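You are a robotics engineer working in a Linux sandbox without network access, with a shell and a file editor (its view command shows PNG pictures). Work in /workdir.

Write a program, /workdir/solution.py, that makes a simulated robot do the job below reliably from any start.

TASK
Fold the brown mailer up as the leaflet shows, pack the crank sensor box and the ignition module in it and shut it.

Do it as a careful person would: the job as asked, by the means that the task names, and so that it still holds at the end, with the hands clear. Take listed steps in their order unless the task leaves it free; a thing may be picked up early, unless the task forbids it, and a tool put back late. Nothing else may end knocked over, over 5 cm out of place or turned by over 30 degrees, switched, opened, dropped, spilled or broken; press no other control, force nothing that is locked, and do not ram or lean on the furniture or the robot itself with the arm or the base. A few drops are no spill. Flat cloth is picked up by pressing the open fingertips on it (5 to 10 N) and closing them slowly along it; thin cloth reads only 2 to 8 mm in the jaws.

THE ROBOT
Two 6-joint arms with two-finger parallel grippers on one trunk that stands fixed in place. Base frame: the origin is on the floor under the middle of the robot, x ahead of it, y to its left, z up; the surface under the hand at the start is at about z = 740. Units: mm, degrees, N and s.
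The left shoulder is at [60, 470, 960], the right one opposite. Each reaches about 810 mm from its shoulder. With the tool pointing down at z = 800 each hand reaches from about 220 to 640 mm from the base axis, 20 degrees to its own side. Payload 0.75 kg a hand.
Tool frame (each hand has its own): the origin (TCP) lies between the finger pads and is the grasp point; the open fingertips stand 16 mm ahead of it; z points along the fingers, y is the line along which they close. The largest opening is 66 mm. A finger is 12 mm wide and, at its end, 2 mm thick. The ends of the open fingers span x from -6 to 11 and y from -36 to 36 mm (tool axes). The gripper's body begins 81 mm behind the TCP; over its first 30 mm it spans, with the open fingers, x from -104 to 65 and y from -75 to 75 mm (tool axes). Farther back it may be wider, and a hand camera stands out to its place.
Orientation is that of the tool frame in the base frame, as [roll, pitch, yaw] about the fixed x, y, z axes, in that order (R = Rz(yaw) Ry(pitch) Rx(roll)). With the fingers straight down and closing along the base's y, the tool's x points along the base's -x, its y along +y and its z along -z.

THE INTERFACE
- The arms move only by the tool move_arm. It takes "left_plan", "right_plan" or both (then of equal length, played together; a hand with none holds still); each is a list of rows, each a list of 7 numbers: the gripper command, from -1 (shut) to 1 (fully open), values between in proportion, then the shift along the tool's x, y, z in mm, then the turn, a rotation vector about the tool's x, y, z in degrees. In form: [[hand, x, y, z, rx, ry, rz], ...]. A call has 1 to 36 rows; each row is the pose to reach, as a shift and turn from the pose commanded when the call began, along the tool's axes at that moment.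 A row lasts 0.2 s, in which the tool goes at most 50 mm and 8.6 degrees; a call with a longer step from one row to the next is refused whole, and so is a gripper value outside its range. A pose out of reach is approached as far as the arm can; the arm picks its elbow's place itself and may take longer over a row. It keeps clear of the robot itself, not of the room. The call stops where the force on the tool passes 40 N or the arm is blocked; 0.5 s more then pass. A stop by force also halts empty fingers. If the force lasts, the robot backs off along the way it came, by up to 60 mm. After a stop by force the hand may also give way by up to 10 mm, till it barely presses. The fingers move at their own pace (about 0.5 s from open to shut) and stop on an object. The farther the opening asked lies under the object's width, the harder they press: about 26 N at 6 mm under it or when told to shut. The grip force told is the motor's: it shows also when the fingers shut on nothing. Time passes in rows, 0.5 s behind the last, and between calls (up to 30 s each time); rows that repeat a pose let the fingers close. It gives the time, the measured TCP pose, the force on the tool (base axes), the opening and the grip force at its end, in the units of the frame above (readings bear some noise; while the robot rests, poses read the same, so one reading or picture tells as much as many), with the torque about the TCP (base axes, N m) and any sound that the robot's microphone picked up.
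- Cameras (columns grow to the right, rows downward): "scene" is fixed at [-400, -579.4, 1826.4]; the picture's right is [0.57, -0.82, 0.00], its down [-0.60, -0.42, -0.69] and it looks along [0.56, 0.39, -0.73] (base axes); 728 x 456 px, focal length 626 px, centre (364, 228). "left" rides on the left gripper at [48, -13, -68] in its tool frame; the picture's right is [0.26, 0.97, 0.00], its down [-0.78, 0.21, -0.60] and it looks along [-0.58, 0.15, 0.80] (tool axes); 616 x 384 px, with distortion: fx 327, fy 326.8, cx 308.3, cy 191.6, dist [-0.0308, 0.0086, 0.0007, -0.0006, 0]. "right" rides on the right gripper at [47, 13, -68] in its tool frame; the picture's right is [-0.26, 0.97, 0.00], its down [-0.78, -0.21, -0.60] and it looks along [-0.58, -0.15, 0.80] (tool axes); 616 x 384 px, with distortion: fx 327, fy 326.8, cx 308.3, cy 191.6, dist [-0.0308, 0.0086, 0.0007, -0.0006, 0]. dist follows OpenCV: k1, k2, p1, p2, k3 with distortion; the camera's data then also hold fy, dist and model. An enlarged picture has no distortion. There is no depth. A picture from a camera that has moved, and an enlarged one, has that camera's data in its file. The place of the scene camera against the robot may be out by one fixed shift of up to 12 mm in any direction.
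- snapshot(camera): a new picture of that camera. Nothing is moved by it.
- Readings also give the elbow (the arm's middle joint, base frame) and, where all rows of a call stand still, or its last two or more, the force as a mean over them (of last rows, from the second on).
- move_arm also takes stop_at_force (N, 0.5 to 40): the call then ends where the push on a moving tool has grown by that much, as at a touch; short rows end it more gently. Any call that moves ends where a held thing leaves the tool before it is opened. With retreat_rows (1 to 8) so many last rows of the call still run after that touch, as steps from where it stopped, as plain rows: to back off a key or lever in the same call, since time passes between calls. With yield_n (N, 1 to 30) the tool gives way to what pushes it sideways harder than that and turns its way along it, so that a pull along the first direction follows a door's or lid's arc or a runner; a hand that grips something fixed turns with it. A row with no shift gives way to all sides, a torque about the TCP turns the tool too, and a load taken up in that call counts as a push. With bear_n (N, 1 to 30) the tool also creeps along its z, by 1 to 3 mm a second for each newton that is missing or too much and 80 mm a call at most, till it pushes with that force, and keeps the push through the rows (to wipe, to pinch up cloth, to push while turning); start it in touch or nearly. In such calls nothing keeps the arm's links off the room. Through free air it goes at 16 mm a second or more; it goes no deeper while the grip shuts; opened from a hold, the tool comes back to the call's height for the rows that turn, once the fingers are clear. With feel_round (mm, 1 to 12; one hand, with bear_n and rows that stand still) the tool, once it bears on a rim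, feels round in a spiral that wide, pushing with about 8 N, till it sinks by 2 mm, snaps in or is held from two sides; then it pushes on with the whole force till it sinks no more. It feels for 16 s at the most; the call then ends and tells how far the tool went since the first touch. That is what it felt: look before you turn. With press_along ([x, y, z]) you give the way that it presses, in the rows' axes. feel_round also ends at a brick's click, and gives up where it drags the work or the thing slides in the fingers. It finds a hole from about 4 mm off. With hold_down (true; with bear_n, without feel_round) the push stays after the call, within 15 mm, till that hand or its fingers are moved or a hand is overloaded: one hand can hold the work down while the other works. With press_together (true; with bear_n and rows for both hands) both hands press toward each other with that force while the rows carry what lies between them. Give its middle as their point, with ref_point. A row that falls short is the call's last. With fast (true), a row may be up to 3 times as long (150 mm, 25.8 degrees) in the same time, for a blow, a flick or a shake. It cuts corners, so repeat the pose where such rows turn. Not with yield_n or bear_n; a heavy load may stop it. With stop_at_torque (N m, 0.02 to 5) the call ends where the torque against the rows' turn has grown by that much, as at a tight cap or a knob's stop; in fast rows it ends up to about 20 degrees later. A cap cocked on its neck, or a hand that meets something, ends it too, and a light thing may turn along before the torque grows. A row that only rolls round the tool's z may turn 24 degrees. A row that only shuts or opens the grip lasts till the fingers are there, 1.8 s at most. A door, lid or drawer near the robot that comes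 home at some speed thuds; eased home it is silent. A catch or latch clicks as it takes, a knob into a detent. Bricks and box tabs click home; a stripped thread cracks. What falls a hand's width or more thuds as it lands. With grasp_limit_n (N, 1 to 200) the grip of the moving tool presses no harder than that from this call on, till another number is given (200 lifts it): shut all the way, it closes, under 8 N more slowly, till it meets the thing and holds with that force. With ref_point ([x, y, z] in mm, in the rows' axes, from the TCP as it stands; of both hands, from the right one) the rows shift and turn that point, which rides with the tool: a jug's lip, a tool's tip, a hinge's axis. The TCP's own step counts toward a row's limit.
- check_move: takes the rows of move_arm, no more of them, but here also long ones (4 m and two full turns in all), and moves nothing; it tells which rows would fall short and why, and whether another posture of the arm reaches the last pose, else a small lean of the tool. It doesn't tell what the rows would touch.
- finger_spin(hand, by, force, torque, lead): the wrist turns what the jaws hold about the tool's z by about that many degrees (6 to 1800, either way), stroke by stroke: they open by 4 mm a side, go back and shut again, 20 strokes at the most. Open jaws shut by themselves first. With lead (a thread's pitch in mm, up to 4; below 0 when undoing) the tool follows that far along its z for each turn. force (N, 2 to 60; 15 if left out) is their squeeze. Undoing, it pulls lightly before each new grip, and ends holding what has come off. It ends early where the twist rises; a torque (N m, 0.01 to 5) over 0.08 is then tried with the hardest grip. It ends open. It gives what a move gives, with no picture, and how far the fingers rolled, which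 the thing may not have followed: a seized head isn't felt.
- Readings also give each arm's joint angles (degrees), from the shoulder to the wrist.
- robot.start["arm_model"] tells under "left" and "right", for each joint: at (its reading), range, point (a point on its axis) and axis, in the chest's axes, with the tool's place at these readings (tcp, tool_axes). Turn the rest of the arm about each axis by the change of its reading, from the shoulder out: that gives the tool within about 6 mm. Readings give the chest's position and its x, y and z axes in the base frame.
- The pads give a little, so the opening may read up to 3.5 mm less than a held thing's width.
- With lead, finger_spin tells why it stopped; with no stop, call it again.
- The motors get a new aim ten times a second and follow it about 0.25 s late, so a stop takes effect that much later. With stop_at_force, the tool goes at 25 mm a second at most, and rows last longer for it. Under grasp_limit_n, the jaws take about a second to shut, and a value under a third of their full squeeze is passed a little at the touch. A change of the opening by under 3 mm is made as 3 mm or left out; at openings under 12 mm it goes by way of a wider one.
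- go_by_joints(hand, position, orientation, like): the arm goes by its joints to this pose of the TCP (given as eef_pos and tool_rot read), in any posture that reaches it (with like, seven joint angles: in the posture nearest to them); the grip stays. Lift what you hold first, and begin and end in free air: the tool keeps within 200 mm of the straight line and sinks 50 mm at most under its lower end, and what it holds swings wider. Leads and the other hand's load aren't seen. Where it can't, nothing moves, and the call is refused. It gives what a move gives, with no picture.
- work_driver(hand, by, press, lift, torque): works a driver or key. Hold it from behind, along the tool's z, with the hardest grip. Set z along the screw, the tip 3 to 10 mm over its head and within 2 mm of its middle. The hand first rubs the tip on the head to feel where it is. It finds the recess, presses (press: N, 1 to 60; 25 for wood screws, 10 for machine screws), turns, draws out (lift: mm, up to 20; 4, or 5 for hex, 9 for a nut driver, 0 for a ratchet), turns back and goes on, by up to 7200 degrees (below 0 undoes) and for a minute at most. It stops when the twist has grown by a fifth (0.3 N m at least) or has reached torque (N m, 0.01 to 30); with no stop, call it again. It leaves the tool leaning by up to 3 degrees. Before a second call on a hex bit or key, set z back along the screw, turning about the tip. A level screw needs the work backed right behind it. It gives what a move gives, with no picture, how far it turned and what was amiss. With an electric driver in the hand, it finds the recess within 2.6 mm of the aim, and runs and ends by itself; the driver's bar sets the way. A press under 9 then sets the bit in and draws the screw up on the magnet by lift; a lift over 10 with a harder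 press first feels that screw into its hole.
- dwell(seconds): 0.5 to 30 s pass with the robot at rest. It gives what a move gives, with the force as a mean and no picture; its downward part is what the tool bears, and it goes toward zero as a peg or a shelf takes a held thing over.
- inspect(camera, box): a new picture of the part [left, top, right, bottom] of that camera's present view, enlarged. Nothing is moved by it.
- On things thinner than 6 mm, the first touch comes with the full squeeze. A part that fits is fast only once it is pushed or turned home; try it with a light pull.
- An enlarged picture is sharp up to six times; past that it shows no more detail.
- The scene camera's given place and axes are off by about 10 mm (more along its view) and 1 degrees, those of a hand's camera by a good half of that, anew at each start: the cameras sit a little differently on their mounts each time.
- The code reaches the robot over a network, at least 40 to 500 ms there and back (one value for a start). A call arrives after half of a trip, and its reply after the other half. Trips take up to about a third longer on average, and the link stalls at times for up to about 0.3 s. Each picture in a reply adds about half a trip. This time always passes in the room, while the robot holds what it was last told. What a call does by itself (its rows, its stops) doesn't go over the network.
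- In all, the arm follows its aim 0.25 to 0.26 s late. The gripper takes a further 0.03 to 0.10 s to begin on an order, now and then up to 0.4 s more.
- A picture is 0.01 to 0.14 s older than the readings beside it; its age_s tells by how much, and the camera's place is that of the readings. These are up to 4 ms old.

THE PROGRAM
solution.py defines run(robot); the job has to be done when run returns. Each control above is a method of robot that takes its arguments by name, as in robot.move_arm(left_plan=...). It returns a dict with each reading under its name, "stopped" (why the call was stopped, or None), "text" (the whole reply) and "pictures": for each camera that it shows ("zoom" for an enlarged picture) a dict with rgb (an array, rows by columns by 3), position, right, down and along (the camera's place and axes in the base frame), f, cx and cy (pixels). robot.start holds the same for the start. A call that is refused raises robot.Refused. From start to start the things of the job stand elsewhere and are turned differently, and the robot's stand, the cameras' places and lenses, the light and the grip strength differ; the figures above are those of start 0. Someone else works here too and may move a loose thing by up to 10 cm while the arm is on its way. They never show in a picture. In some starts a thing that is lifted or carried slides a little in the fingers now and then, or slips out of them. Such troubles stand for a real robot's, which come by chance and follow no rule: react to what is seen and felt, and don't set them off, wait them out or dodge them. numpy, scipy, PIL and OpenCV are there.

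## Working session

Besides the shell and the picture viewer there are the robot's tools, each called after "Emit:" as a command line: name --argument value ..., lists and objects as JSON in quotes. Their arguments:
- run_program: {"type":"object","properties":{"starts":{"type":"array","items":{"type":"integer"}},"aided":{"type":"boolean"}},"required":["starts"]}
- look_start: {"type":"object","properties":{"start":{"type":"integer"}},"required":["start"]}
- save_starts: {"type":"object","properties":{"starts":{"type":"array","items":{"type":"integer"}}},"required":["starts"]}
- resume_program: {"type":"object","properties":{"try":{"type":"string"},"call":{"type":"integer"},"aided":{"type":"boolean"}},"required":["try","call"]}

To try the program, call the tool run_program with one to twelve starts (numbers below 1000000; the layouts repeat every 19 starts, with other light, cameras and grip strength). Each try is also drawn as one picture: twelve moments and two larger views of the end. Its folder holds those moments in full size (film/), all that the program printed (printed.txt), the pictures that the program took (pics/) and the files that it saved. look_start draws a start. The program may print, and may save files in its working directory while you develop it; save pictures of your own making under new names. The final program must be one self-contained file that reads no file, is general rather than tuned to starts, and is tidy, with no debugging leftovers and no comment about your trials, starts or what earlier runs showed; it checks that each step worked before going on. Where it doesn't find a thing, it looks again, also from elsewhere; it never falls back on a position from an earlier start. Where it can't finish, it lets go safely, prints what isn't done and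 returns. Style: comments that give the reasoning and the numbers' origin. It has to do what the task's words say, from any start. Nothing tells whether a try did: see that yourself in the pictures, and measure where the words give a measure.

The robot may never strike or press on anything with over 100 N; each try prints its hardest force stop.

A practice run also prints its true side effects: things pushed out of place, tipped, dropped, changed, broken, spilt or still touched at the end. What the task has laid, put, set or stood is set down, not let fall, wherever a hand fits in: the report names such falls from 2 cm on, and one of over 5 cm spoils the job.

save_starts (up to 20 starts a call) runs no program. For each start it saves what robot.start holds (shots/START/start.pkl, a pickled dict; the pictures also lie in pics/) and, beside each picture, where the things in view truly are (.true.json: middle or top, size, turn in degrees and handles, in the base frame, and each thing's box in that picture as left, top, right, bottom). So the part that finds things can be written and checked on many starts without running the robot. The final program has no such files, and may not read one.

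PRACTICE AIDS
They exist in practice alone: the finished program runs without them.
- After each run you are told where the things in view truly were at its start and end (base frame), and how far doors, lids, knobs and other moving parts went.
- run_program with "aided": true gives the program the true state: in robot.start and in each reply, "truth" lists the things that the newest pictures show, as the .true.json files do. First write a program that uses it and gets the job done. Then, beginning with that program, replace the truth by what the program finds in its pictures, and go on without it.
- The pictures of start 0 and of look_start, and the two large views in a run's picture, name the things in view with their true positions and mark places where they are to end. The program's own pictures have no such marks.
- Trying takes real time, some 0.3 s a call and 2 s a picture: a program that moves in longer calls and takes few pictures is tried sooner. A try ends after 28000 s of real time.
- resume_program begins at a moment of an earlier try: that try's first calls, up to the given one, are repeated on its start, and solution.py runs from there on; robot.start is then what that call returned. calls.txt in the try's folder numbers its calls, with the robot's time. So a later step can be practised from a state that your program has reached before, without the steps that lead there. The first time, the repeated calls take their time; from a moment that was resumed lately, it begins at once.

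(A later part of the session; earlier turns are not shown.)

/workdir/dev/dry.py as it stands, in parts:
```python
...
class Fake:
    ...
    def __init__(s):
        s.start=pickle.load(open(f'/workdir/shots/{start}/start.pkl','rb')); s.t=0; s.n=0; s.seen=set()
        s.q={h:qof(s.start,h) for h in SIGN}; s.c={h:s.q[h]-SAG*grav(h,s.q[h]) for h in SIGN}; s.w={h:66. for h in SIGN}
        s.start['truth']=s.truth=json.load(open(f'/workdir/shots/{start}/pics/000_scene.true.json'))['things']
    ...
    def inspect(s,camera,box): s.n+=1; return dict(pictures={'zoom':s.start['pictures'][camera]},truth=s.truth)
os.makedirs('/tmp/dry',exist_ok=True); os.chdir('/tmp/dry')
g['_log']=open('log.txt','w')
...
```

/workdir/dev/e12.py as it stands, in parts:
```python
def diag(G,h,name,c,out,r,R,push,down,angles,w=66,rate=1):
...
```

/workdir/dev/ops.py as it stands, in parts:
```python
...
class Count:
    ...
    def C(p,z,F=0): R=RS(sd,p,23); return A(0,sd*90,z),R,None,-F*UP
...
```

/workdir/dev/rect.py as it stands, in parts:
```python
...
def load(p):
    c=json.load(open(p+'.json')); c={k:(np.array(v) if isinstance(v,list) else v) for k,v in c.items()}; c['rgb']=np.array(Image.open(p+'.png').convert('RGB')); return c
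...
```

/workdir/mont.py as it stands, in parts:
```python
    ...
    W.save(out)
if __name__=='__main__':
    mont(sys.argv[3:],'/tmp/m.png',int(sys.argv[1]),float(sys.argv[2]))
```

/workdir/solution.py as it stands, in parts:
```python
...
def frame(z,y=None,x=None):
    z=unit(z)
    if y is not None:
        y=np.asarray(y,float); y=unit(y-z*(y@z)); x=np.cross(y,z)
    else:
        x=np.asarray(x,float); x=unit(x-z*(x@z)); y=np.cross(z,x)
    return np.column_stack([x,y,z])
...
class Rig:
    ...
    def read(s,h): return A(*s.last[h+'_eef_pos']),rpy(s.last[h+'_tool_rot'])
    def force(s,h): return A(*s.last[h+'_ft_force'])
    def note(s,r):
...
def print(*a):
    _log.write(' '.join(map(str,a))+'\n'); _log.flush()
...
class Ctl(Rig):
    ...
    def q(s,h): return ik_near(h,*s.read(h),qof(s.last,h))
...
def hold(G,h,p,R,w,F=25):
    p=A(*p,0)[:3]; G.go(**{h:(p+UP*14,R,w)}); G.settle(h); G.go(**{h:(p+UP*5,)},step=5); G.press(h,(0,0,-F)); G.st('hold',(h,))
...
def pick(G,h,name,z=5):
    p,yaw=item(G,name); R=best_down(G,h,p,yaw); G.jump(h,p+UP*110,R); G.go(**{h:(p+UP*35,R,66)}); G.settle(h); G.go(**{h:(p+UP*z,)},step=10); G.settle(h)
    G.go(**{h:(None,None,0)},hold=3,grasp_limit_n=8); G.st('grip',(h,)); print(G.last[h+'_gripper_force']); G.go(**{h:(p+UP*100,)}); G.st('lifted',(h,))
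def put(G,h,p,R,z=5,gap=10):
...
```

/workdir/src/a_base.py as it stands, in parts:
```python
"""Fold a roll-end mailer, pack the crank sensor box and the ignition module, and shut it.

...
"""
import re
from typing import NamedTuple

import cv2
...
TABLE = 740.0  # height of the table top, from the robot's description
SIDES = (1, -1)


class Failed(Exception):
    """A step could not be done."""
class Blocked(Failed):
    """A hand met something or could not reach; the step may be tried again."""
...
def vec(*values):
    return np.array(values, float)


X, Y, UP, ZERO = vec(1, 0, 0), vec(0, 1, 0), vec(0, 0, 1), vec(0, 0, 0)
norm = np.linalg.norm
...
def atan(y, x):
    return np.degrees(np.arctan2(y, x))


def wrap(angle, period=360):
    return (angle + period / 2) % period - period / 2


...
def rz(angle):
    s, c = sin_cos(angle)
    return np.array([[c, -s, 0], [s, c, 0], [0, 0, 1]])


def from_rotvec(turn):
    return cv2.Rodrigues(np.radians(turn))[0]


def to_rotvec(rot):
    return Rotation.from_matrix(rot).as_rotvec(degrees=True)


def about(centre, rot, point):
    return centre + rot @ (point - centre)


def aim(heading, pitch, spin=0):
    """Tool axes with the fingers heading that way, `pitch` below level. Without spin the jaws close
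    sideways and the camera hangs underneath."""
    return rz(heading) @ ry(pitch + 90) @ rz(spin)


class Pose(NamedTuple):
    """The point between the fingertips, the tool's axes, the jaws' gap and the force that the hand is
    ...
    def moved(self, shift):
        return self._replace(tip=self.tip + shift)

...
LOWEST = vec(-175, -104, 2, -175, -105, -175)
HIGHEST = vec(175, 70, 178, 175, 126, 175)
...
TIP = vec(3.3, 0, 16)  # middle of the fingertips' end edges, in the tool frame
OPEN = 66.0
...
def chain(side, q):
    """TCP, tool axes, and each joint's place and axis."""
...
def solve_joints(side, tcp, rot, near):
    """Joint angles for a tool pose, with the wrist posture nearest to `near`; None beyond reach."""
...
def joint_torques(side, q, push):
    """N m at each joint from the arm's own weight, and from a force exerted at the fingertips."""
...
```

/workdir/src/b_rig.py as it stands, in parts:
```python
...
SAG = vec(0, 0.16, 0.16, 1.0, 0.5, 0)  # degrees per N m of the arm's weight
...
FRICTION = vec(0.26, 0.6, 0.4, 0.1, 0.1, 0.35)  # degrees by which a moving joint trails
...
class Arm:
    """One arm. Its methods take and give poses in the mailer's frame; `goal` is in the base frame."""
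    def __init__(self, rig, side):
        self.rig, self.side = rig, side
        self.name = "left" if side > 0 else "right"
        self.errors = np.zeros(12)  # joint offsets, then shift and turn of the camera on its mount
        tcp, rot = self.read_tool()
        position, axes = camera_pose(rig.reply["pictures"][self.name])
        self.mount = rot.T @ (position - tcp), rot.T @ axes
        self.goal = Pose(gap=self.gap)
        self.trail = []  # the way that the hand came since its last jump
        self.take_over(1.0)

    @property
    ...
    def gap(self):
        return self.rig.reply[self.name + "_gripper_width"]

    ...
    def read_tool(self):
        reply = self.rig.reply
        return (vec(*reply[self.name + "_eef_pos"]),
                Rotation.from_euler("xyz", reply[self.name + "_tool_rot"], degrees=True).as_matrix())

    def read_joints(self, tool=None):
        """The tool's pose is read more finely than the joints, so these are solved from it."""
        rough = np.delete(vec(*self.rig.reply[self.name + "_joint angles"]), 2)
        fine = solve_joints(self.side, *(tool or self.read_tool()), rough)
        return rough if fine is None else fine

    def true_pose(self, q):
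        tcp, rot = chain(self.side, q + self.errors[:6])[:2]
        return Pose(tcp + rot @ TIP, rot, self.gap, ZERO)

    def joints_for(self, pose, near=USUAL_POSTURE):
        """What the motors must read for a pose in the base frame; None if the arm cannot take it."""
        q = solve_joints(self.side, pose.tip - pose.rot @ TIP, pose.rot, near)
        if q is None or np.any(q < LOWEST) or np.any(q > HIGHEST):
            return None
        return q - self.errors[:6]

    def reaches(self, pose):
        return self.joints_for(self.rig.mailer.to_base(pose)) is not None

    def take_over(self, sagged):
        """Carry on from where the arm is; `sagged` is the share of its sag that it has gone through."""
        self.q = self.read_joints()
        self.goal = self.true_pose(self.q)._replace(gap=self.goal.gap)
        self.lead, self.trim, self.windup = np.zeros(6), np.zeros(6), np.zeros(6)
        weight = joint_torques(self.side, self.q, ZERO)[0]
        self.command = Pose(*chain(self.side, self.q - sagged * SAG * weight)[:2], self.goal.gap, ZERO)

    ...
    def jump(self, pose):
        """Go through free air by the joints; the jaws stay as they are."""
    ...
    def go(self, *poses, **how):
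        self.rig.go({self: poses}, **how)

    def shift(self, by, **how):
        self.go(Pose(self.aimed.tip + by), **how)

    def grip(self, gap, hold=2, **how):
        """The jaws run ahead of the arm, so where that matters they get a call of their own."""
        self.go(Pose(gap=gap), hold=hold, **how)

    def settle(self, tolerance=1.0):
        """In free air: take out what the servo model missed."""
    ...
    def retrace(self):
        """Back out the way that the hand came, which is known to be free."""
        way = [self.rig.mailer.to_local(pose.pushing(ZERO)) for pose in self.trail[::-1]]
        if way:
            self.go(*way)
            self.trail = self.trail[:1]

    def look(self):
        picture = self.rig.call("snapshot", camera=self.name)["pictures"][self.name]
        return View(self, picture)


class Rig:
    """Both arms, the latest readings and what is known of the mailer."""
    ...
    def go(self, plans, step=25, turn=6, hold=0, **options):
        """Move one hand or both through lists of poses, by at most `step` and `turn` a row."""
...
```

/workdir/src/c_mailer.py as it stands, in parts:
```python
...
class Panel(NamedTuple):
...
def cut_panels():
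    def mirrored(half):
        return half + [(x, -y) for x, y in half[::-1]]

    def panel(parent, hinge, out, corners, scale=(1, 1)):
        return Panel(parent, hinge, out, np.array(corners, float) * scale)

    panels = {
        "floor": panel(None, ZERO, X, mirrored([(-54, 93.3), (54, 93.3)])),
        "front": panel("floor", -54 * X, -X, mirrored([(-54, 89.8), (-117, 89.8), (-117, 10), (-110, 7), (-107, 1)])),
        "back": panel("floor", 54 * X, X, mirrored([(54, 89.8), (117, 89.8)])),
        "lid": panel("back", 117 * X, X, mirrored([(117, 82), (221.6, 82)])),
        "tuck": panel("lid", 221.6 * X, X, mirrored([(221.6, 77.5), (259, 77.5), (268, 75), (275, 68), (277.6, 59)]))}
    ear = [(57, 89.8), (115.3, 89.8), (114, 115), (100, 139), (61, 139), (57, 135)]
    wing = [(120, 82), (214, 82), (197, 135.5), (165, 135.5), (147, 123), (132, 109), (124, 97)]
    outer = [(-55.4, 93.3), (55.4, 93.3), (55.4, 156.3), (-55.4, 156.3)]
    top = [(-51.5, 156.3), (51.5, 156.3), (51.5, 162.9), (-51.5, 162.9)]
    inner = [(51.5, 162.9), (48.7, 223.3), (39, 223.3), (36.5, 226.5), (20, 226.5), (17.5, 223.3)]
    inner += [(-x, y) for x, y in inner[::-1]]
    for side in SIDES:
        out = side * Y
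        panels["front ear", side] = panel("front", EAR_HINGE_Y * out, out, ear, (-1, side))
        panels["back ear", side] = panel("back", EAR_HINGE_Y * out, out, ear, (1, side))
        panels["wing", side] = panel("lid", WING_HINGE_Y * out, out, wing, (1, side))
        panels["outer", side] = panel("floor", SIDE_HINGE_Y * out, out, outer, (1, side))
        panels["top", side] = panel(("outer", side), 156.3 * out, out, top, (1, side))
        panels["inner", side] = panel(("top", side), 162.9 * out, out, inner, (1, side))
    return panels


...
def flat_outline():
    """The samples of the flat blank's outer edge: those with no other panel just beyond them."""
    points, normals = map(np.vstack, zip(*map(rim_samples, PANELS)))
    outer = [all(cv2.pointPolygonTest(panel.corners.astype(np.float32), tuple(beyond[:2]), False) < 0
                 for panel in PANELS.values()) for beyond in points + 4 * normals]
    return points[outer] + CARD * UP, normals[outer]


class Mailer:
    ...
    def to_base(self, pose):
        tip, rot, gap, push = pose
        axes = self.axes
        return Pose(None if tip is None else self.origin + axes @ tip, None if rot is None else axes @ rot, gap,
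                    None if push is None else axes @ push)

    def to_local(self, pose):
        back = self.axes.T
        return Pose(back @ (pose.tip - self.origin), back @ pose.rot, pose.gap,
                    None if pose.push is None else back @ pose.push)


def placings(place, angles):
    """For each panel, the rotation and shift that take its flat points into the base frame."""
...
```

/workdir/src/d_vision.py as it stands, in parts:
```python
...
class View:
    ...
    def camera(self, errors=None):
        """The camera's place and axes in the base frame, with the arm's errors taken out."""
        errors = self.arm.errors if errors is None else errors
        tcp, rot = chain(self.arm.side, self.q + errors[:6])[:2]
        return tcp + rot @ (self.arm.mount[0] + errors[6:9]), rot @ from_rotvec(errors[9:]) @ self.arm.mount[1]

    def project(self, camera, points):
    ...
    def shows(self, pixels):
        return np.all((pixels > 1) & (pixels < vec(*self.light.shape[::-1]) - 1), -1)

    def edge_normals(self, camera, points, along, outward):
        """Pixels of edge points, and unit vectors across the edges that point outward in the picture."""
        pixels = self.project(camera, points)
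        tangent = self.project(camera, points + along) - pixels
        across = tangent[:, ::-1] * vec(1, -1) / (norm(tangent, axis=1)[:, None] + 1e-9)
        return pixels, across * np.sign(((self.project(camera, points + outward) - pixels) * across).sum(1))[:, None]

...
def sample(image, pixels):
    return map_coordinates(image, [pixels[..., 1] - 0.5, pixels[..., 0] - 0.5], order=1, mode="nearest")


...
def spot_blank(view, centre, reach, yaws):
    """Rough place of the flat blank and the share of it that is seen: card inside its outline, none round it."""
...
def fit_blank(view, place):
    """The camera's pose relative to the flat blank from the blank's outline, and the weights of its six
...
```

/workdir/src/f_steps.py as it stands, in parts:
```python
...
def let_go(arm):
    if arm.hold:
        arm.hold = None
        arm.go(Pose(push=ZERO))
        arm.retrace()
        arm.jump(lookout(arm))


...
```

```bash
cd /workdir; cat > src/e_survey.py <<'E'


# ------------------------------------------------------------------------------------- calibration

SIGHT = vec(-0.33, 0, 0.94)  # tool axes: through the jaws, in the part of the picture that they leave free
# Heading, pitch, spin and distance of the left hand's views; the right hand's are mirrored. They were picked
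# so that together they pin down all six joint offsets.
CALIBRATION_VIEWS = ((-90, 90, 0, 380), (-60, 60, 60, 260), (-20, 70, -60, 260), (-90, 50, 0, 260))


def stand_aside(arm):
    arm.jump(arm.rig.mailer.to_local(Pose(vec(300, arm.side * 430, TABLE + 250), aim(0, 90))))


def viewpoint(arm, target, heading, pitch, spin, distance):
    """The pose from which the camera sees a point of the base frame."""
    rot = aim(arm.side * heading, pitch, arm.side * spin)
    return arm.rig.mailer.to_local(Pose(target + rot @ (TIP - arm.mount[0] - distance * SIGHT), rot))


def sight_blank(view, reach, yaws):
    """The flat blank's rough place in this view, and the fine fit; None if it is not there."""
    mailer = view.arm.rig.mailer
    place, share = spot_blank(view, mailer.place, reach, yaws)
    fit = fit_blank(view, place) if share > 0.25 else None
    return fit and (place, fit)


def calibrate(rig):
    """The readings are off by several degrees, which is some 20 mm at the fingertips. The blank, with its
    known outline, serves as a calibration plate for both arms at once."""
    mailer = rig.mailer
    mailer.place = vec(320, 0, 0)  # the middle of the space that both arms reach
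    for arm in rig.arms.values():
        stand_aside(arm)
    for _ in range(TRIES):
        sightings = []
        for arm in rig.arms.values():
            for angles in CALIBRATION_VIEWS:
                pose = viewpoint(arm, mailer.origin + vec(30, arm.side * 30, 0), *angles)
                if not arm.reaches(pose):
                    continue
                arm.jump(pose)
                view = arm.look()
                search = (60, mailer.place[2] + np.arange(-9, 10, 3)) if sightings else (240, np.arange(-60, 61, 3))
                found = sight_blank(view, *search)
                if found:
                    if not sightings:
                        mailer.place = found[0]
                    sightings.append((view, found[1]))
                    worst = adjust(rig, sightings)
                    dev_note("cal", arm.name, mailer.place, round(worst, 1))  #DEV
            stand_aside(arm)
        counts = [sum(view.arm is arm for view, _ in sightings) for arm in rig.arms.values()]
        if min(counts) >= len(CALIBRATION_VIEWS) - 2 and worst < 8:  # else the blank was moved meanwhile
            for arm in rig.arms.values():
                arm.take_over(1.0)
            dev_calibrated(rig)  #DEV
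            return
    raise Failed("the flat blank could not be measured")


# ------------------------------------------------------------------------------ following the folds

def lookout(arm):
    """Where a free hand waits: clear of the lid and the other hand, with the whole mailer in view."""
    return Pose(vec(-10, arm.side * 180, 180), aim(-90 * arm.side, 78))


def survey(arm, loose=()):
    """Measure the mailer's place and angles; the `loose` panels may have moved far."""
    arm.jump(lookout(arm))
    arm.grip(OPEN, hold=1)
    view = arm.look()
    dev_survey(view, loose)  #DEV
E
cat > src/g_items.py <<'E'


# ------------------------------------------------------------------------------------------- goods

class Item(NamedTuple):
    name: str
    side: int
    size: np.ndarray
    squeeze: float  # N: enough to lift it, and no more


ITEMS = (Item("ignition module", 1, vec(80, 48, 17), 16), Item("crank sensor box", -1, vec(90, 48, 18), 12))
GRIP_HEIGHT = 6.0  # of the fingertips over the item's underside


def search(arm, item):
    """Look over this hand's part of the table for an item; gives x, y and yaw in the base frame."""
    for y, z in ((330, 300), (180, 330), (470, 300)):
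        arm.jump(arm.rig.mailer.to_local(Pose(vec(270, arm.side * y, TABLE + z), aim(0, 100))))
        arm.grip(OPEN, hold=1)
        place = find_item(arm.look(), item, vec(430, arm.side * y), 260, 0)
        if place is not None:
            return place
    raise Failed(f"the {item.name} was not found")


def grasp_for(arm, place, pitch, spin):
    """The grasp across an item at that place which rolls the wrist least; None if there is none."""
    poses = [Pose(vec(*place[:2], TABLE + GRIP_HEIGHT), aim(place[2] + turn, pitch, spin), OPEN) for turn in (0, 180)]
    rolls = [max(np.inf if q is None else abs(q[5]) for q in (arm.joints_for(pose), arm.joints_for(pose.moved(110 * UP))))
             for pose in poses]
    return arm.rig.mailer.to_local(poses[int(np.argmin(rolls))]) if min(rolls) < 165 else None


def is_held(arm, item):
    return abs(arm.gap - item.size[1]) < 6


def pick_up(arm, item, place, pitch=90, spin=0):
    """Take an item and lift it a little. It may have been moved while the hand was on its way, so the last
    look is from just above it."""
    for _ in range(TRIES):
        grasp = grasp_for(arm, place, pitch, spin)
        if grasp is None:
            raise Blocked(f"the {item.name} cannot be taken as it lies")
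        arm.jump(grasp.moved(110 * UP))
        arm.go(grasp.moved(40 * UP))
        aimed, place = place, find_item(arm.look(), item, place, 120, 0)
        if place is None:
            raise Blocked(f"the {item.name} has gone")
        if norm(place[:2] - aimed[:2]) < 12 and abs(wrap(place[2] - aimed[2], 180)) < 10:
            break
        arm.shift(70 * UP)
    grasp = grasp_for(arm, place, pitch, spin) or grasp
    arm.go(grasp.moved(25 * UP))
    arm.settle()
    arm.go(grasp, step=10)
    arm.grip(0, hold=5, grasp_limit_n=item.squeeze)
    arm.shift(12 * UP, step=4)
    if not is_held(arm, item):
        raise Blocked(f"the {item.name} was missed")


def set_down(arm, pose):
    arm.go(pose.moved(10 * UP), step=12)
    arm.settle()
    arm.go(pose.moved(-UP), step=4, hold=1)
    arm.grip(min(arm.gap + 8, OPEN), grasp_limit_n=200)
    arm.shift(80 * UP)


def put_aside(arm, item, spot):
    """Carry an item to a spot, so low that it comes to no harm if it slips."""
    for _ in range(TRIES):
        place = search(arm, item)
        if norm(place[:2] - spot[:2]) < 25 and abs(wrap(place[2] - spot[2], 180)) < 20:
            return
        try:
            pick_up(arm, item, place)
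            goal = grasp_for(arm, spot, 90, 0)._replace(gap=0)
            arm.go(goal.moved(12 * UP))
            set_down(arm, goal)
        except Blocked:
            arm.grip(OPEN, grasp_limit_n=200)
            arm.shift(80 * UP)
    raise Failed(f"the {item.name} could not be put aside")


def pack(arm, item):
    side, rot = arm.side, aim(0, 76, 180)  # this way round and leaning, the gripper's body clears the lid
    pick_up(arm, item, search(arm, item), 76, 180)
    berth = Pose(vec(0, side * 28, CARD + GRIP_HEIGHT), rot)
    arm.go(Pose(vec(-40, side * 170, 20), rot))
    arm.go(Pose(vec(-40, side * 160, 95)), Pose(vec(-25, side * 28, 92)), berth.moved(76 * UP))
    arm.settle()
    arm.look()  #DEV
    set_down(arm, berth)
    arm.look()  #DEV
    arm.go(Pose(vec(-50, side * 28, 110)), Pose(vec(-70, side * 220, 130)))
    survey(arm)
E
cat > src/h_run.py <<'E'


# ----------------------------------------------------------------------------------------- the job

def work(arm, task, hold, step, panel, lowest, highest=180, loose=()):
    """Do a step, with the other hand holding the card, until a look shows the panel within these angles."""
    holder, angles = arm.other, arm.rig.mailer.angles
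    for tries in range(TRIES + 1):
        if lowest <= angles[panel] <= highest:
            return
        if tries == TRIES:
            raise Failed(f"could not {task}")
        dev_step(arm.rig, task, tries)  #DEV
        try:
            let_go(arm)
            if holder.hold is not hold:
                let_go(holder)
                holder.hold = hold
                hold(holder)
                survey(arm)
            step(arm)
        except Blocked as trouble:
            dev_note("BLOCKED", trouble)  #DEV
            arm.retrace()
            let_go(holder)
        survey(arm, (panel, *loose))


def move_mailer(rig, place):
    for arm in rig.arms.values():
        let_go(arm)
    for _ in range(TRIES):
        survey(rig.left)
        if norm(rig.mailer.place[:2] - place[:2]) < 8 and abs(rig.mailer.place[2] - place[2]) < 3:
            return
        dev_step(rig, "slide", 0)  #DEV
        slide_mailer(rig, place)
    raise Failed("the blank could not be moved")


def clear_table(rig):
    for item in ITEMS:
        arm = rig.arms[item.side]
        dev_step(rig, "park " + item.name, 0)  #DEV
        put_aside(arm, item, vec(330, item.side * 430, item.side * 30))
        stand_aside(arm)


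def crease_walls(rig):
    right = rig.right
    move_mailer(rig, vec(np.clip(rig.mailer.place[0], 315, 345), -20, 0))
    work(right, "lift the wing", hold_lid, lift_wing, ("wing", -1), 10)
    work(right, "crease the front wall", hold_front_wall, crease_front_wall, "front", 17, loose=[("wing", -1)])
    work(right, "raise the back wall", hold_floor_edge, raise_back_wall, "back", 35, loose=[("wing", -1), "lid"])


def fold_walls(rig):
    right = rig.right
    move_mailer(rig, vec(410, 0, 0))
    for wall, step in (("back", fold_back_wall), ("front", fold_front_wall)):
        work(right, f"fold the {wall} wall", hold_side_panel, step, wall, 80, loose=[(wall + " ear", side) for side in SIDES])
    work(right, "flatten the wing", hold_side_panel, flatten_wing, ("wing", -1), -30, 8)


def fold_ears(rig):
    ends = (("front", -1), ("back", 1))
    for arm in (rig.right, rig.left):
        for wall, end in ends:
            work(arm, f"fold the {arm.name} {wall} ear", hold_side_panel, partial(fold_ear, end=end),
                 (wall + " ear", arm.side), 78, loose=[wall])
    for wall, end in ends:
        work(rig.left, f"set the {wall} wall upright", hold_side_panel, partial(nudge_wall, end=end), wall, 85)


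def fold_side(arm, hold_for_roll):
    outer, top, inner = ((name, arm.side) for name in ("outer", "top", "inner"))
    work(arm, f"curl the {arm.name} side", hold_floor, curl_side, outer, 4, loose=[top, inner])
    work(arm, f"raise the {arm.name} side", hold_floor, raise_side, outer, 35, loose=[top, inner])
    work(arm, f"roll in the {arm.name} side", hold_for_roll, roll_side, outer, 86, loose=[top, inner])


def fold_right(rig):
    fold_side(rig.right, hold_side_panel)


def fold_left(rig):
    fold_side(rig.left, hold_near_wall)


def pack_items(rig):
    for arm in rig.arms.values():
        let_go(arm)
    for item in ITEMS:
        dev_step(rig, "pack " + item.name, 0)  #DEV
        pack(rig.arms[item.side], item)


def fold_flaps(rig):
    work(rig.left, "fold the tuck flap", hold_far_wall, fold_tuck, "tuck", 52, loose=["lid"])
    for arm in (rig.left, rig.right):
        work(arm, f"fold the {arm.name} wing", hold_far_wall, fold_wing, ("wing", arm.side), 82, loose=["lid"])


def shut(rig):
    work(rig.right, "shut the lid", stand_by, shut_lid, "lid", 87, loose=["tuck"])


def stand_by(arm):
    stand_aside(arm)


def run(robot):
    rig = Rig(robot)
    try:
        for stage in (calibrate, clear_table, crease_walls, fold_walls, fold_ears, fold_right, fold_left, pack_items,
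                      fold_flaps, shut):
            if dev_skip(rig, stage):  #DEV
                continue  #DEV
            stage(rig)
    except Failed as failure:
        print("Not done:", failure)
        dev_note("FAILED", failure)  #DEV
    dev_end(rig)  #DEV
E
python3 - <<'E'
import re
p='/workdir/src/a_base.py'; s=open(p).read()
s=s.replace("import re\n","import re\nfrom functools import partial\n").replace("SIDES = (1, -1)\n","SIDES = (1, -1)\nTRIES = 3  # for each step\n")
open(p,'w').write(s)
p='/workdir/src/b_rig.py'; s=open(p).read()
s=s.replace("        self.trail = []  # the way that the hand came since its last jump\n","        self.trail = []  # the way that the hand came since its last jump\n        self.hold = None  # the function by which it is holding the card down\n")
open(p,'w').write(s)
E
cat > dev/hooks.py <<'E'


# ======== development hooks (not in the final build)
import pickle, os, time as _time
np.set_printoptions(precision=1, suppress=True, linewidth=200)
DEV = dict(n=0, truth=[], log=open("log.txt", "w"), views=[], tag="", resumed=False, t0=_time.process_time())
TRUE_NAMES = {"front": "front wall", "back": "back wall", "lid": "lid", "tuck": "tuck flap"}
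for _s, _n in ((1, "left "), (-1, "right ")):
    for _k, _v in (("front ear", "front ear"), ("back ear", "back ear"), ("wing", "lid wing"), ("outer", "outer wall"), ("top", "wall top"), ("inner", "inner wall")):
        TRUE_NAMES[_k, _s] = _n + _v
SHORT = {k: "".join(w[0] for w in v.split()).upper() for k, v in TRUE_NAMES.items()}
def dev_note(*a):
    DEV["log"].write(" ".join(map(str, a)) + "\n"); DEV["log"].flush()
def dev_call(rig, control, arguments, reply):
    DEV["n"] += 1
    if "truth" in reply: DEV["truth"] = reply["truth"]
    if reply.get("stopped"): dev_note("   STOP", DEV["n"], reply["stopped"][:150])
    if reply.get("heard"): dev_note("   heard", DEV["n"], reply["heard"])
    extra = [k for k in reply if "reach" in k]
    if extra: dev_note("   short", DEV["n"], extra, [reply[k] for k in extra])
    if control != "snapshot":
        DEV.setdefault("moves", []).append((DEV["n"], DEV["tag"], control, {k: v for k, v in reply.items() if k not in ("text", "pictures")},
            {s: (a.goal, a.true_pose(a.read_joints())) for s, a in rig.arms.items()}, rig.mailer.place.copy()))
def true_state(truth):
    T = {t["name"].replace("brown mailer ", ""): t for t in truth}
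    P = {"front wall": (-54, 0), "back wall": (54, 0), "left outer wall": (0, 93.3), "right outer wall": (0, -93.3)}
    a = [P[k] for k in P if k in T]; b = [T[k]["pivot"][:2] for k in P if k in T]
    if "brown mailer" in T: a.append((0, 0)); b.append(T["brown mailer"]["centre"][:2])
    place = None
    if len(a) >= 3:
        a, b = np.array(a, float), np.array(b, float)
        yaw = np.degrees(np.angle((((b - b.mean(0)) @ [1, 1j]) * ((a - a.mean(0)) @ [1, 1j]).conj()).sum()))
        place = vec(*(b.mean(0) - rz(yaw)[:2, :2] @ a.mean(0)), yaw)
    return place, {k: T[v]["now"] for k, v in TRUE_NAMES.items() if v in T}, T
def dev_view(view):
    rig = view.arm.rig
    DEV["views"].append(dict(n=DEV["n"], tag=DEV["tag"], side=view.arm.side, q=view.q, gap=view.gap, mount=view.arm.mount, truth=DEV["truth"],
        lens={k: v for k, v in view.lens.items() if k != "rgb"}, errors={s: a.errors.copy() for s, a in rig.arms.items()},
        joints={s: a.read_joints() for s, a in rig.arms.items()}, gaps={s: a.gap for s, a in rig.arms.items()},
        place=rig.mailer.place.copy(), angles=dict(rig.mailer.angles)))
    dev_save()
def dev_save():
    pickle.dump(DEV["views"], open("views.pkl", "wb"))
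def dev_flat(view, camera, seen, misses):
    dev_note("   flat", len(misses), int((np.abs(misses) < 1).sum()))
def dev_calibrated(rig):
    place = true_state(DEV["truth"])[0]
    dev_note("CAL", rig.mailer.place, "true", place, "L", rig.left.errors, "R", rig.right.errors)
def angle_text(angles, old=None):
    return " ".join(f"{SHORT[k]}={v:.0f}" for k, v in angles.items() if k in SHORT and (abs(v) > 2.5 if old is None else abs(v - old[k]) > 1.5))
def dev_survey(view, loose):
    mailer = view.arm.rig.mailer
    place, angles, T = true_state(DEV["truth"])
    DEV["views"][-1].update(kind="survey", loose=loose)
    tilt = T.get("brown mailer", {}).get("tilt")
    dev_note(f"  [{DEV['n']}]", "moved", None if place is None else place - mailer.place, f"tilt {tilt}" if tilt else "", angle_text(angles, mailer.angles))
    if place is not None: mailer.place = place
    mailer.angles.update(angles)
def find_item(view, item, centre, reach, base):
    DEV["views"][-1].update(kind="item", item=item.name, centre=centre, reach=reach, base=base)
    t = true_state(DEV["truth"])[2].get(item.name)
    dev_note(f"  [{DEV['n']}]", item.name, t and (t["centre"], t["yaw"], t["tilt"]))
    return t and vec(*t["centre"][:2], t["yaw"])
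def dev_step(rig, task, tries):
    DEV["tag"] = task
    dev_note(f"{task}{' AGAIN' if tries else ''} (call {DEV['n']}, t={rig.reply['time']:.0f})")
    state = ({s: {k: (v.__name__ if callable(v) else [tuple(p) for p in v] if k == "trail" else tuple(v) if isinstance(v, Pose) else v) for k, v in a.__dict__.items() if k != "rig"} for s, a in rig.arms.items()},
             dict(rig.mailer.__dict__), {k: v for k, v in rig.__dict__.items() if k not in ("robot", "reply", "mailer", "arms", "left", "right")}, DEV["stage"])
    DEV.setdefault("states", {})[DEV["n"]] = pickle.dumps(state)
    pickle.dump(DEV["states"], open("states.pkl", "wb"))
def dev_skip(rig, stage):
    DEV["stage"] = stage.__name__
    if RESUME and not DEV["resumed"]:
        arms, mailer, rest, name = pickle.loads(pickle.load(open(f"/workdir/runs/{RESUME[0]}/states.pkl", "rb"))[RESUME[1]])
        if name != stage.__name__: return True
        DEV["resumed"] = True; DEV["n"] = RESUME[1]
        rig.mailer.__dict__.update(mailer); rig.__dict__.update(rest)
        for s, a in rig.arms.items():
            d = arms[s]; d["goal"], d["command"], d["trail"] = Pose(*d["goal"]), Pose(*d["command"]), [Pose(*p) for p in d["trail"]]
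            d["hold"] = d["hold"] and globals()[d["hold"]]
            a.__dict__.update(d)
    if STOP_AT == stage.__name__ or DEV.get("stopped"):
        DEV["stopped"] = True
        return True
    return False
def dev_end(rig):
    dev_save(); pickle.dump([(n, t, c, r, {s: tuple(map(tuple, v)) for s, v in g.items()}, p) for n, t, c, r, g, p in DEV.get("moves", [])], open("moves.pkl", "wb"))
    dev_note("END calls", DEV["n"], "t", rig.reply["time"], "cpu", round(_time.process_time() - DEV["t0"]), angle_text(rig.mailer.angles))
_run = run
def run(robot):
    if RESUME:
        import pickle as _p
        st = dict(robot.start); s0 = _p.load(open("/workdir/shots/0/start.pkl", "rb"))
        last = _p.load(open(f"/workdir/runs/{RESUME[0]}/moves.pkl", "rb"))
        last = [m for m in last if m[0] <= RESUME[1]][-1][3]
        st = {**last, **st, "pictures": s0["pictures"]}
        class R:
            start = st; Refused = robot.Refused
            def __getattr__(s, k): return getattr(robot, k)
        robot_ = R()
    else: robot_ = robot
    try: _run(robot_)
    except Exception:
        import traceback; dev_note(traceback.format_exc()); dev_save(); raise
E
cat > build.py <<'E'
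import sys,glob,re
src=''.join(open(f).read() for f in sorted(glob.glob('/workdir/src/*.py')))
args=dict(a.split('=') if '=' in a else (a,1) for a in sys.argv[1:])
if 'final' in args:
    src=''.join(l for l in src.splitlines(True) if '#DEV' not in l); assert 'dev_' not in src
else:
    r=args.get('resume'); r=r and (r.split(':')[0],int(r.split(':')[1]))
    src+=f"\nRESUME={r!r}\nSTOP_AT={args.get('stop')!r}\nTRUTH={args.get('truth','')!r}\n"+open('/workdir/dev/hooks.py').read()
    if 'extra' in args: src+=open('/workdir/dev/'+args['extra']+'.py').read()
open(args.get('out','/workdir/solution.py'),'w').write(src)
E
cat > dev/dry2.py <<'E'
"""dry run of the new program: perfect servo, nominal fold results; checks reach, clearances, jump paths"""
import sys,pickle,os,json,subprocess
subprocess.run(['python3','/workdir/build.py','out=/tmp/dry_sol.py'])
os.makedirs('/tmp/dry',exist_ok=True); os.chdir('/tmp/dry')
exec(open('/tmp/dry_sol.py').read())
from scipy.spatial import ConvexHull,cKDTree
from scipy.ndimage import distance_transform_edt as edt
def hull(P,step):
    P=np.array(P,float); H=ConvexHull(P); o=[]
    for s in H.simplices:
        a,b,c=P[s]; n=int(max(norm(b-a),norm(c-a),norm(c-b))/step)+1
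        o+=[a+(b-a)*i/n+(c-a)*j/n for i in range(n+1) for j in range(n+1-i)]
    o=np.array(o); return o[np.unique(np.round(o/step*1.5),axis=0,return_index=True)[1]]
SEC=[(16,-1.6,8.3,0.3,1.6),(-10,-10,15,2.5,12),(-34,-19,21,4.6,23),(-52,-27,30,6,26),(-81,-17,23,5,24)]
sec=lambda s:[(x,y,s[0]) for x in s[1:3] for y in s[3:]]
FT=hull(sec(SEC[0])+sec(SEC[1]),5); FB=np.vstack([hull(sec(a)+sec(b),9) for a,b in zip(SEC[1:],SEC[2:])])
box=lambda xs,ys,zs:[(x,y,z) for x in xs for y in ys for z in zs]
BODY={'rail':hull(box((-18,22),(-75,75),(-81,-106)),12),'wrist':hull(box((-28,28),(-28,28),(-106,-230)),16),
 'block':hull([(x,y,z) for x,z in[(-95,-104),(-106,-131),(-63,-147),(-55,-118),(-20,-106),(-20,-130)] for y in(-22,22)],12),
 'cam':hull([(x,y,z) for x,z in[(58,-62),(68,-80),(45,-72),(22,-100),(40,-100)] for y in(-24,24)],10)}
def parts(side,q,w):
    p,R,pl,_=chain(side,q); o=dict(BODY)
    o['tip']=np.vstack([(FT+vec(0,w/2,0))*vec(1,s,1) for s in SIDES]); o['fin']=np.vstack([(FB+vec(0,w/2,0))*vec(1,s,1) for s in SIDES])
    o={k:v@R.T+p for k,v in o.items()}
    ax=pl[3]-pl[2]; u=np.cross(ax,UP); u/=norm(u); v=np.cross(ax,u)/norm(ax)
    o['arm']=np.array([pl[2]+ax*t+30*d for t in np.linspace(0,1,15) for d in(u,-u,v,-v)])
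    return o
SD={}
for n,P in PANELS.items():
    m=np.zeros((1200,1200),np.uint8); cv2.fillPoly(m,[np.int32(np.round((P.corners+(200,300))*2))],1); SD[n]=((edt(1-m)-edt(m))/2).astype(np.float32)
def dist(P,n,T):
    R,t=T[n]; L=(P-t)@R; ij=np.clip(np.round((L[:,:2]+(200,300))*2).astype(int),0,1199); a=SD[n][ij[:,1],ij[:,0]]; b=np.abs(L[:,2])-1.5
    return (np.hypot(np.maximum(a,0),np.maximum(b,0))+np.minimum(np.maximum(a,b),0)).min()
NOM={'lift the wing':{('wing',-1):19},'crease the front wall':{'front':24},'raise the back wall':{'back':48},'fold the back wall':{'back':88},'fold the front wall':{'front':88},'flatten the wing':{('wing',-1):0},'fold the tuck flap':{'tuck':64},'shut the lid':{'lid':91,'tuck':88}}
for s,n in((1,'left'),(-1,'right')):
    NOM.update({f'fold the {n} front ear':{('front ear',s):87,'front':80},f'fold the {n} back ear':{('back ear',s):87,'back':80},f'curl the {n} side':{('outer',s):6,('top',s):10,('inner',s):8},f'raise the {n} side':{('outer',s):52,('top',s):18,('inner',s):15},f'roll in the {n} side':{('outer',s):90,('top',s):85,('inner',s):95},f'fold the {n} wing':{('wing',s):87}})
for w in('front','back'): NOM[f'set the {w} wall upright']={w:88}
WARN={}; LOW=[]; WORK=[]
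class Fake:
    class Refused(Exception): pass
    def __init__(s,start,fast=False):
        s.start=pickle.load(open(f'/workdir/shots/{start}/start.pkl','rb')); s.t=0; s.fast=fast; s.id=start
        s.N={1:'left',-1:'right'}; s.q={k:np.delete(vec(*s.start[h+'_joint angles']),2) for k,h in s.N.items()}
        s.c={k:s.q[k]-SAG*joint_torques(k,s.q[k],ZERO)[0] for k in SIDES}; s.w={k:66. for k in SIDES}; T=[]
        for c in('scene','left','right'): T+=json.load(open(f'/workdir/shots/{start}/pics/000_{c}.true.json'))['things']
        s.place,_,s.T=true_state(T); s.place0=s.place.copy(); s.angles=dict.fromkeys(PANELS,0.); s.held={k:False for k in SIDES}
        s.items={i.name:vec(*s.T[i.name]['centre'][:2],s.T[i.name]['yaw']) if i.name in s.T else vec(380,330*i.side,0) for i in ITEMS}
    def rep(s):
        r=dict(stopped=None,text='',time=s.t,pictures={})
        for k,h in s.N.items():
            p,R=chain(k,s.q[k])[:2]; r.update({h+'_eef_pos':list(p),h+'_tool_rot':list(Rotation.from_matrix(R).as_euler('xyz',degrees=True)),h+'_joint angles':list(np.insert(s.q[k],2,0)),h+'_ft_force':[0,0,0],h+'_gripper_width':s.w[k],h+'_gripper_force':0})
        return r
    def warn(s,k,v):
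        key=(DEV['tag'],k); WARN[key]=min(WARN.get(key,(1e9,)),(round(float(v)),s.id,DEV['n']))
    def check(s,moving,jump=False):
        W={k:parts(k,s.q[k],s.w[k]) for k in SIDES}
        for k in moving:
            h=s.N[k][0]+('J' if jump else '')
            dz=max(0,740-W[k]['tip'][:,2].min())
            for n,P in W[k].items():
                P[:,2]+=dz
                if P[:,2].min()<(760 if jump else 744) and (n!='tip' or jump): s.warn(f'{h} {n}/table',P[:,2].min()-740)
                d=np.maximum(P[:,0]-185,P[:,2]-833).min()
                if d<10: s.warn(f'{h} {n}/stand',d)
                Q=P[(np.abs(P[:,1]-s.place0[1])<260)&(P[:,2]<1060)]
                if len(Q):
                    d=(max(590,s.place0[0]+315)+0.3*(Q[:,2]-740)-Q[:,0]).min()
                    if d<15: s.warn(f'{h} {n}/leaflet',d)
                if not DEV['tag'].startswith(('park','pack')): LOW.append((DEV['tag'],P[P[:,2]<768,:2]))
            if jump or s.holder==k:
                T=placings(s.place,s.angles)
                for n,P in W[k].items():
                    for m in PANELS:
                        if (n=='tip' or n=='fin') and not jump: continue
                        d=dist(P,m,T)
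                        if d<(20 if jump else 3): s.warn(f'{h} {n}/{m}',d)
        tb=cKDTree(np.vstack(list(W[1].values()))); d,n=min((tb.query(P,distance_upper_bound=60)[0].min(),n) for n,P in W[-1].items())
        if d<25: s.warn(f'HANDS{"J" if jump else ""} r.{n}',d)
    holder=None
    def put(s,k,c):
        s.c[k]=c; t=c+SAG*joint_torques(k,c,ZERO)[0]; s.q[k]=np.clip(s.q[k],t-FRICTION,t+FRICTION)
    def move_arm(s,left_plan=None,right_plan=None,**kw):
        P={k:w for k,w in((1,left_plan),(-1,right_plan)) if w}; c0={k:chain(k,s.c[k])[:2] for k in P}; N=len(next(iter(P.values()))); assert N<=36
        for k in P:
            r=np.vstack([np.zeros(7),P[k]]); assert norm(np.diff(r[:,1:4],axis=0),axis=1).max()<=50
        for i in range(N):
            for k in P:
                r=np.array(P[k][i]); c=solve_joints(k,c0[k][0]+c0[k][1]@r[1:4],c0[k][1]@from_rotvec(r[4:]),s.c[k])
                if c is None: s.warn(f'{k} REACH',0); continue
                if np.abs(c-s.c[k]).max()>25: s.warn(f'{k} joint jump',-np.abs(c-s.c[k]).max())
                m=min((c-LOWEST).min(),(HIGHEST-c).min())
                if m<6: s.warn(f'{k} joint limit',m)
                s.put(k,c); s.w[k]=(r[0]+1)*33
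                if DEV['tag'].startswith(('park','pack')):
                    tp,tR=chain(k,s.q[k])[:2]; tp=tp+tR@TIP
                    if s.w[k]<48: s.w[k]=48; s.items[[i.name for i in ITEMS if i.side==k][0]]=vec(tp[0],tp[1],atan(tR[1,1],tR[0,1])+90)
                elif DEV['tag']: WORK.append((k,DEV['tag'],s.q[k].copy()))
            if i%(4 if s.fast else 2)==0 or i==N-1: s.check(P)
        s.t+=0.2*N+0.8; return s.rep()
    def go_by_joints(s,hand,position,orientation,like=None):
        k=1 if hand=='left' else -1; c=solve_joints(k,vec(*position),Rotation.from_euler('xyz',orientation,degrees=True).as_matrix(),np.delete(np.array(like),2)); c0=s.c[k]
        n=int(np.abs(c-c0).max()/(12 if s.fast else 5))+2; a,b=chain(k,c0)[0],chain(k,c)[0]
        for f in np.linspace(0,1,n)[1:]:
            s.put(k,c0+f*(c-c0)); s.check([k],True)
            z=chain(k,s.c[k])[0][2]
            if z<min(a[2],b[2])-40: s.warn(f'{k} jump sinks',z-min(a[2],b[2]))
        s.t+=2; return s.rep()
    def dwell(s,seconds): s.t+=seconds; return s.rep()
    def snapshot(s,camera): return dict(pictures={camera:None})
class View:
    def __init__(s,arm,pic): s.arm=arm
def sight_blank(view,*a): return F.place.copy(),1
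def adjust(rig,s): return 1
def dev_calibrated(rig): pass
def dev_save(): pass
def dev_end(rig): pass
def dev_survey(view,loose):
    if loose: F.angles.update(NOM[DEV['tag']])
    m=view.arm.rig.mailer; m.place=F.place.copy(); m.angles.update(F.angles)
def survey(arm,loose=()):
    if loose: F.angles.update(NOM[DEV['tag']])
    arm.jump(lookout(arm)); arm.grip(OPEN,hold=1); dev_survey(arm.look(),loose)
def find_item(view,item,*a): return F.items[item.name].copy()
def dev_step(rig,task,tries): DEV['tag']=task
def dev_call(rig,c,a,r): DEV['n']+=1
_slide=slide_mailer
def slide_mailer(rig,place):
    old=F.place; j=Arm.jump
    def jj(a,p):
        if norm(p.tip-lookout(a).tip)<1: F.place=place.copy()
        j(a,p)
    Arm.jump=jj; _slide(rig,place); Arm.jump=j; F.place=place.copy()
_bear=bear_down
def bear_down(arm,*a):
    F.holder=arm.side; _bear(arm,*a); F.holder=None
def dev_note(*a):
    if a[0] in('BLOCKED','FAILED'): print(F.id,DEV['tag'],*a)
SOFTNESS=SOFTNESS*0
if __name__=='__main__':
    args=dict(a.split('=') for a in sys.argv[1:] if '=' in a); STOP_AT=args.get('stop')
    for st in [int(a) for a in sys.argv[1:] if '=' not in a] or [12]:
        F=Fake(st,'fast' in args); DEV.update(n=0,tag='',stopped=False); _run(F); print(st,'calls',DEV['n'],'t',round(F.t))
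    tags={}
    for (tag,k),v in WARN.items(): tags.setdefault(tag,[]).append(f"{k} {v[0]}@{v[1]}:{v[2]}")
    for t,v in tags.items(): print(t.upper(),'|',' | '.join(v).replace("'",""))
    pickle.dump((LOW,WORK),open('/tmp/dry/low.pkl','wb'))
E
time python3 dev/dry2.py 12
```

```text
Not done: the left hand cannot reach
12 pack ignition module FAILED the left hand cannot reach
12 calls 379 t 693
RAISE THE RIGHT SIDE | HANDS r.tip 15@12:287
RAISE THE LEFT SIDE | HANDS r.rail 15@12:337
real	0m13.532s
user	0m13.279s
sys	0m0.344s
```

```bash
cd /workdir; python3 - <<'E'
import pickle,numpy as np,cv2
LOW,WORK=pickle.load(open('/tmp/dry/low.pkl','rb'))
tags={}
for t,P in LOW:
    if len(P): tags.setdefault(t,[]).append(P)
im=np.full((700,1300,3),255,np.uint8)
for t,P in tags.items():
    P=np.vstack(P); print(f'{t:28s} x {P[:,0].min():.0f}..{P[:,0].max():.0f} y {P[:,1].min():.0f}..{P[:,1].max():.0f}')
    for x,y in P[::3]: cv2.circle(im,(int(650-y),int(750-x)),1,(200,80,0),-1)
for y in range(-600,601,100): cv2.line(im,(650-y,0),(650-y,699),(180,180,180)); cv2.putText(im,str(y),(652-y,690),0,.5,(0,0,0))
for x in range(100,701,100): cv2.line(im,(0,750-x),(1299,750-x),(180,180,180)); cv2.putText(im,str(x),(2,748-x),0,.5,(0,0,0))
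cv2.imwrite('/tmp/m.png',im[::1,::1])
E
```

```text
slide                        x 328..422 y -281..224
lift the wing                x 460..552 y -178..67
crease the front wall        x 245..557 y -309..67
raise the back wall          x 275..557 y -278..170
fold the back wall           x 360..542 y -278..190
fold the front wall          x 279..302 y -30..30
fold the right front ear     x 305..425 y -286..-58
fold the right back ear      x 395..515 y -286..-58
fold the left front ear      x 305..459 y -190..286
fold the left back ear       x 395..515 y 58..286
curl the right side          x 360..459 y -246..53
raise the right side         x 383..440 y -356..-194
roll in the right side       x 360..459 y -364..190
curl the left side           x 360..459 y -53..246
raise the left side          x 383..440 y 194..356
roll in the left side        x 383..438 y -53..364
```

```bash
cd /workdir; cat > dev/design.py <<'E'
import sys; sys.argv=['x']; __name__='lib'
exec(open('/workdir/dev/dry2.py').read())
LOW,WORK=pickle.load(open('/tmp/dry/low.pkl','rb'))
F=Fake(12); rig=Rig(F); places=[Fake(s).place for s in range(19)]
lens=F.start['pictures']['left']; pts,nrm=flat_outline()
VV={}; exec(''.join(open('/workdir/src/'+f).read() for f in('a_base.py','c_mailer.py','d_vision.py')),VV); RV=VV['View']
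def mk(arm,q):
    v=RV.__new__(RV); v.arm=arm; v.q=q; v.lens=lens; v.light=np.zeros((384,616)); return v
def valid(arm,pl,ang):
    rig.mailer.place=pl; pose=rig.mailer.to_base(viewpoint(arm,rig.mailer.origin+vec(30,arm.side*30,0),*ang)); q=arm.joints_for(pose)
    if q is None or min((q-LOWEST).min(),(HIGHEST-q).min())<10 or q[4]<20 or abs(q[3])>100 or abs(q[5])>150 or q[2]<15: return None
    P=np.vstack(list(parts(arm.side,q,66).values()))
    if P[:,2].min()<810 or np.maximum(P[:,0]-185,P[:,2]-833).min()<45 or (max(590,pl[0]+315)+.3*(P[:,2]-740)-P[:,0]).min()<70 or (P[:,1]*arm.side).min()<-260: return None
    return q
def info(arm,pl,q):
    v=mk(arm,q); cam=v.camera(); W=pts@rz(pl[2]).T+vec(pl[0],pl[1],740); N=nrm@rz(pl[2]).T
    px,ac=v.edge_normals(cam,W,np.cross(N,UP),N); m=np.zeros((384,616),np.uint8); H=parts(arm.side,q,66)
    for k in('tip','fin'):
        for half in np.split(H[k],2): cv2.fillConvexPoly(m,cv2.convexHull(np.int32(np.clip(v.project(cam,half[((half-cam[0])@cam[1])[:,2]>15]),-2000,2000))),1)
    ok=v.shows(px)&(sample(m,px)==0)&(((W-cam[0])@cam[1])[:,2]>30)
    if ok.sum()<120: return None
    f=lambda c:((v.project((cam[0]+c[:3],from_rotvec(c[3:])@cam[1]),W[ok])-px[ok])*ac[ok]).sum(1)
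    J=np.column_stack([f(.01*u)/.01 for u in np.eye(6)]); D=20*np.linalg.inv(J.T@J*3)+np.diag(vec(.5,.5,.5,.1,.1,.1)**2)
    def g(u):
        c=v.camera(u[3:]); c=(about(vec(pl[0],pl[1],0),rz(-u[2]),c[0]-vec(u[0],u[1],0)),rz(-u[2])@c[1]); return np.r_[c[0]-cam[0],to_rotvec(c[1]@cam[1].T)]
    G=np.column_stack([g(.01*u)/.01 for u in np.eye(15)]); return G.T@np.linalg.inv(D)@G
arm=rig.left; rng=np.random.default_rng(0); C=[]
mir=[p*vec(1,s,s) for p in places for s in(1,-1)]
while len(C)<260:
    ang=(int(rng.integers(-12,4))*10,int(rng.integers(3,11))*10,int(rng.integers(-5,6))*30,int(rng.integers(8,19))*20)
    if any(c[0]==ang for c in C): continue
    qs=[]
    for p in mir:
        qs.append(valid(arm,p,ang))
        if sum(q is None for q in qs)>2: break
    else:
        I=[None if qs[i] is None else info(arm,mir[i],qs[i]) for i in(24,25,16,0)]
        if all(i is not None for i in I): C.append((ang,I))
T=np.zeros((15,15)); Wq=[q for k,t,q in WORK][::25]
for q in Wq:
    tip=lambda u:(lambda p,R:about(vec(400,0,0),rz(-u[2]),p+R@TIP-vec(u[0],u[1],0)))(*chain(1,q+u[3:9])[:2])
    G=np.column_stack([(tip(.01*u)-tip(0*u))/.01 for u in np.eye(15)]); T+=G.T@G/len(Wq)
P0=np.diag(np.r_[1e-4,1e-4,1e-4,np.repeat(vec(3,3,5,.8),3)**-2.])
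cost=lambda S:np.mean([np.trace(T@np.linalg.inv(P0+sum(C[i][1][j] for i in S))) for j in range(4)])**.5
for n in(5,6,7,8,10):
    S=list(rng.choice(len(C),n))
    for it in range(3):
        for j in range(n): S[j]=min((i for i in range(len(C)) if i not in S[:j]+S[j+1:]),key=lambda i:cost(S[:j]+[i]+S[j+1:]))
    print(n,round(cost(S),2),sorted(C[i][0] for i in S))
E
time python3 dev/design.py
```

```text
5 6.19 [(-120, 40, 0, 340), (-100, 30, -120, 320), (-30, 70, -60, 280), (-20, 50, 30, 360), (0, 30, 150, 360)]
6 6.17 [(-120, 40, 0, 340), (-110, 30, 120, 340), (-110, 80, -60, 240), (-100, 30, -120, 320), (-20, 50, 30, 360), (-10, 40, -150, 320)]
7 6.16 [(-120, 40, 0, 340), (-120, 70, -90, 220), (-110, 30, 120, 340), (-100, 30, -120, 320), (-20, 50, 30, 360), (-10, 40, -150, 320), (0, 30, 150, 360)]
8 6.15 [(-120, 40, 0, 340), (-120, 70, -90, 220), (-110, 30, 120, 340), (-100, 30, -120, 320), (-80, 50, 0, 360), (-20, 50, 30, 360), (-10, 40, -150, 320), (0, 30, 150, 360)]
10 6.14 [(-120, 40, 0, 340), (-120, 70, -90, 220), (-110, 30, 120, 340), (-100, 30, -120, 320), (-100, 40, 0, 360), (-30, 70, -60, 280), (-20, 50, 30, 360), (-20, 50, 60, 340), (-10, 40, -150, 320), (0, 30, 150, 360)]
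real	0m19.076s
user	0m18.818s
sys	0m0.328s
```

```bash
cd /workdir; sed -i 's/^cost=lambda/P0[3,3]=1e4\ncost=lambda/; s/while len(C)<260/while len(C)<500/; s/rng.integers(8,19)\*20/XX/; s/int(rng.integers(8,19))\*20/int(rng.integers(9,17))*20/' dev/design.py; sed -i 's/tip=lambda u:(lambda p,R:about(vec(400,0,0)/tip=lambda u:(lambda p,R:about(vec(349,-58,0)/' dev/design.py; time python3 dev/design.py
```

```text
5 1.1 [(-120, 30, -120, 280), (-120, 40, 0, 320), (-90, 30, 150, 300), (-10, 60, -30, 320), (10, 50, 90, 300)]
6 0.97 [(-120, 40, 0, 320), (-110, 30, 120, 300), (-100, 30, -120, 280), (-40, 60, 30, 300), (-10, 60, -30, 320), (0, 40, 150, 320)]
7 0.91 [(-120, 30, -120, 280), (-120, 40, 0, 320), (-90, 30, 150, 300), (-60, 60, 0, 320), (-10, 60, -30, 320), (-10, 60, 0, 300), (0, 40, 150, 320)]
8 0.85 [(-120, 40, 0, 320), (-120, 80, -60, 260), (-110, 30, 120, 300), (-100, 30, -120, 280), (-80, 50, 0, 320), (-10, 60, -30, 320), (-10, 60, 0, 300), (0, 40, 150, 320)]
10 0.76 [(-120, 40, 0, 300), (-120, 40, 0, 320), (-120, 70, -90, 200), (-110, 30, 120, 300), (-100, 30, -120, 280), (-80, 50, 0, 320), (-40, 40, -150, 320), (-10, 60, -30, 320), (0, 40, 150, 320), (10, 50, 90, 300)]
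real	0m45.597s
user	0m45.499s
sys	0m0.276s
```

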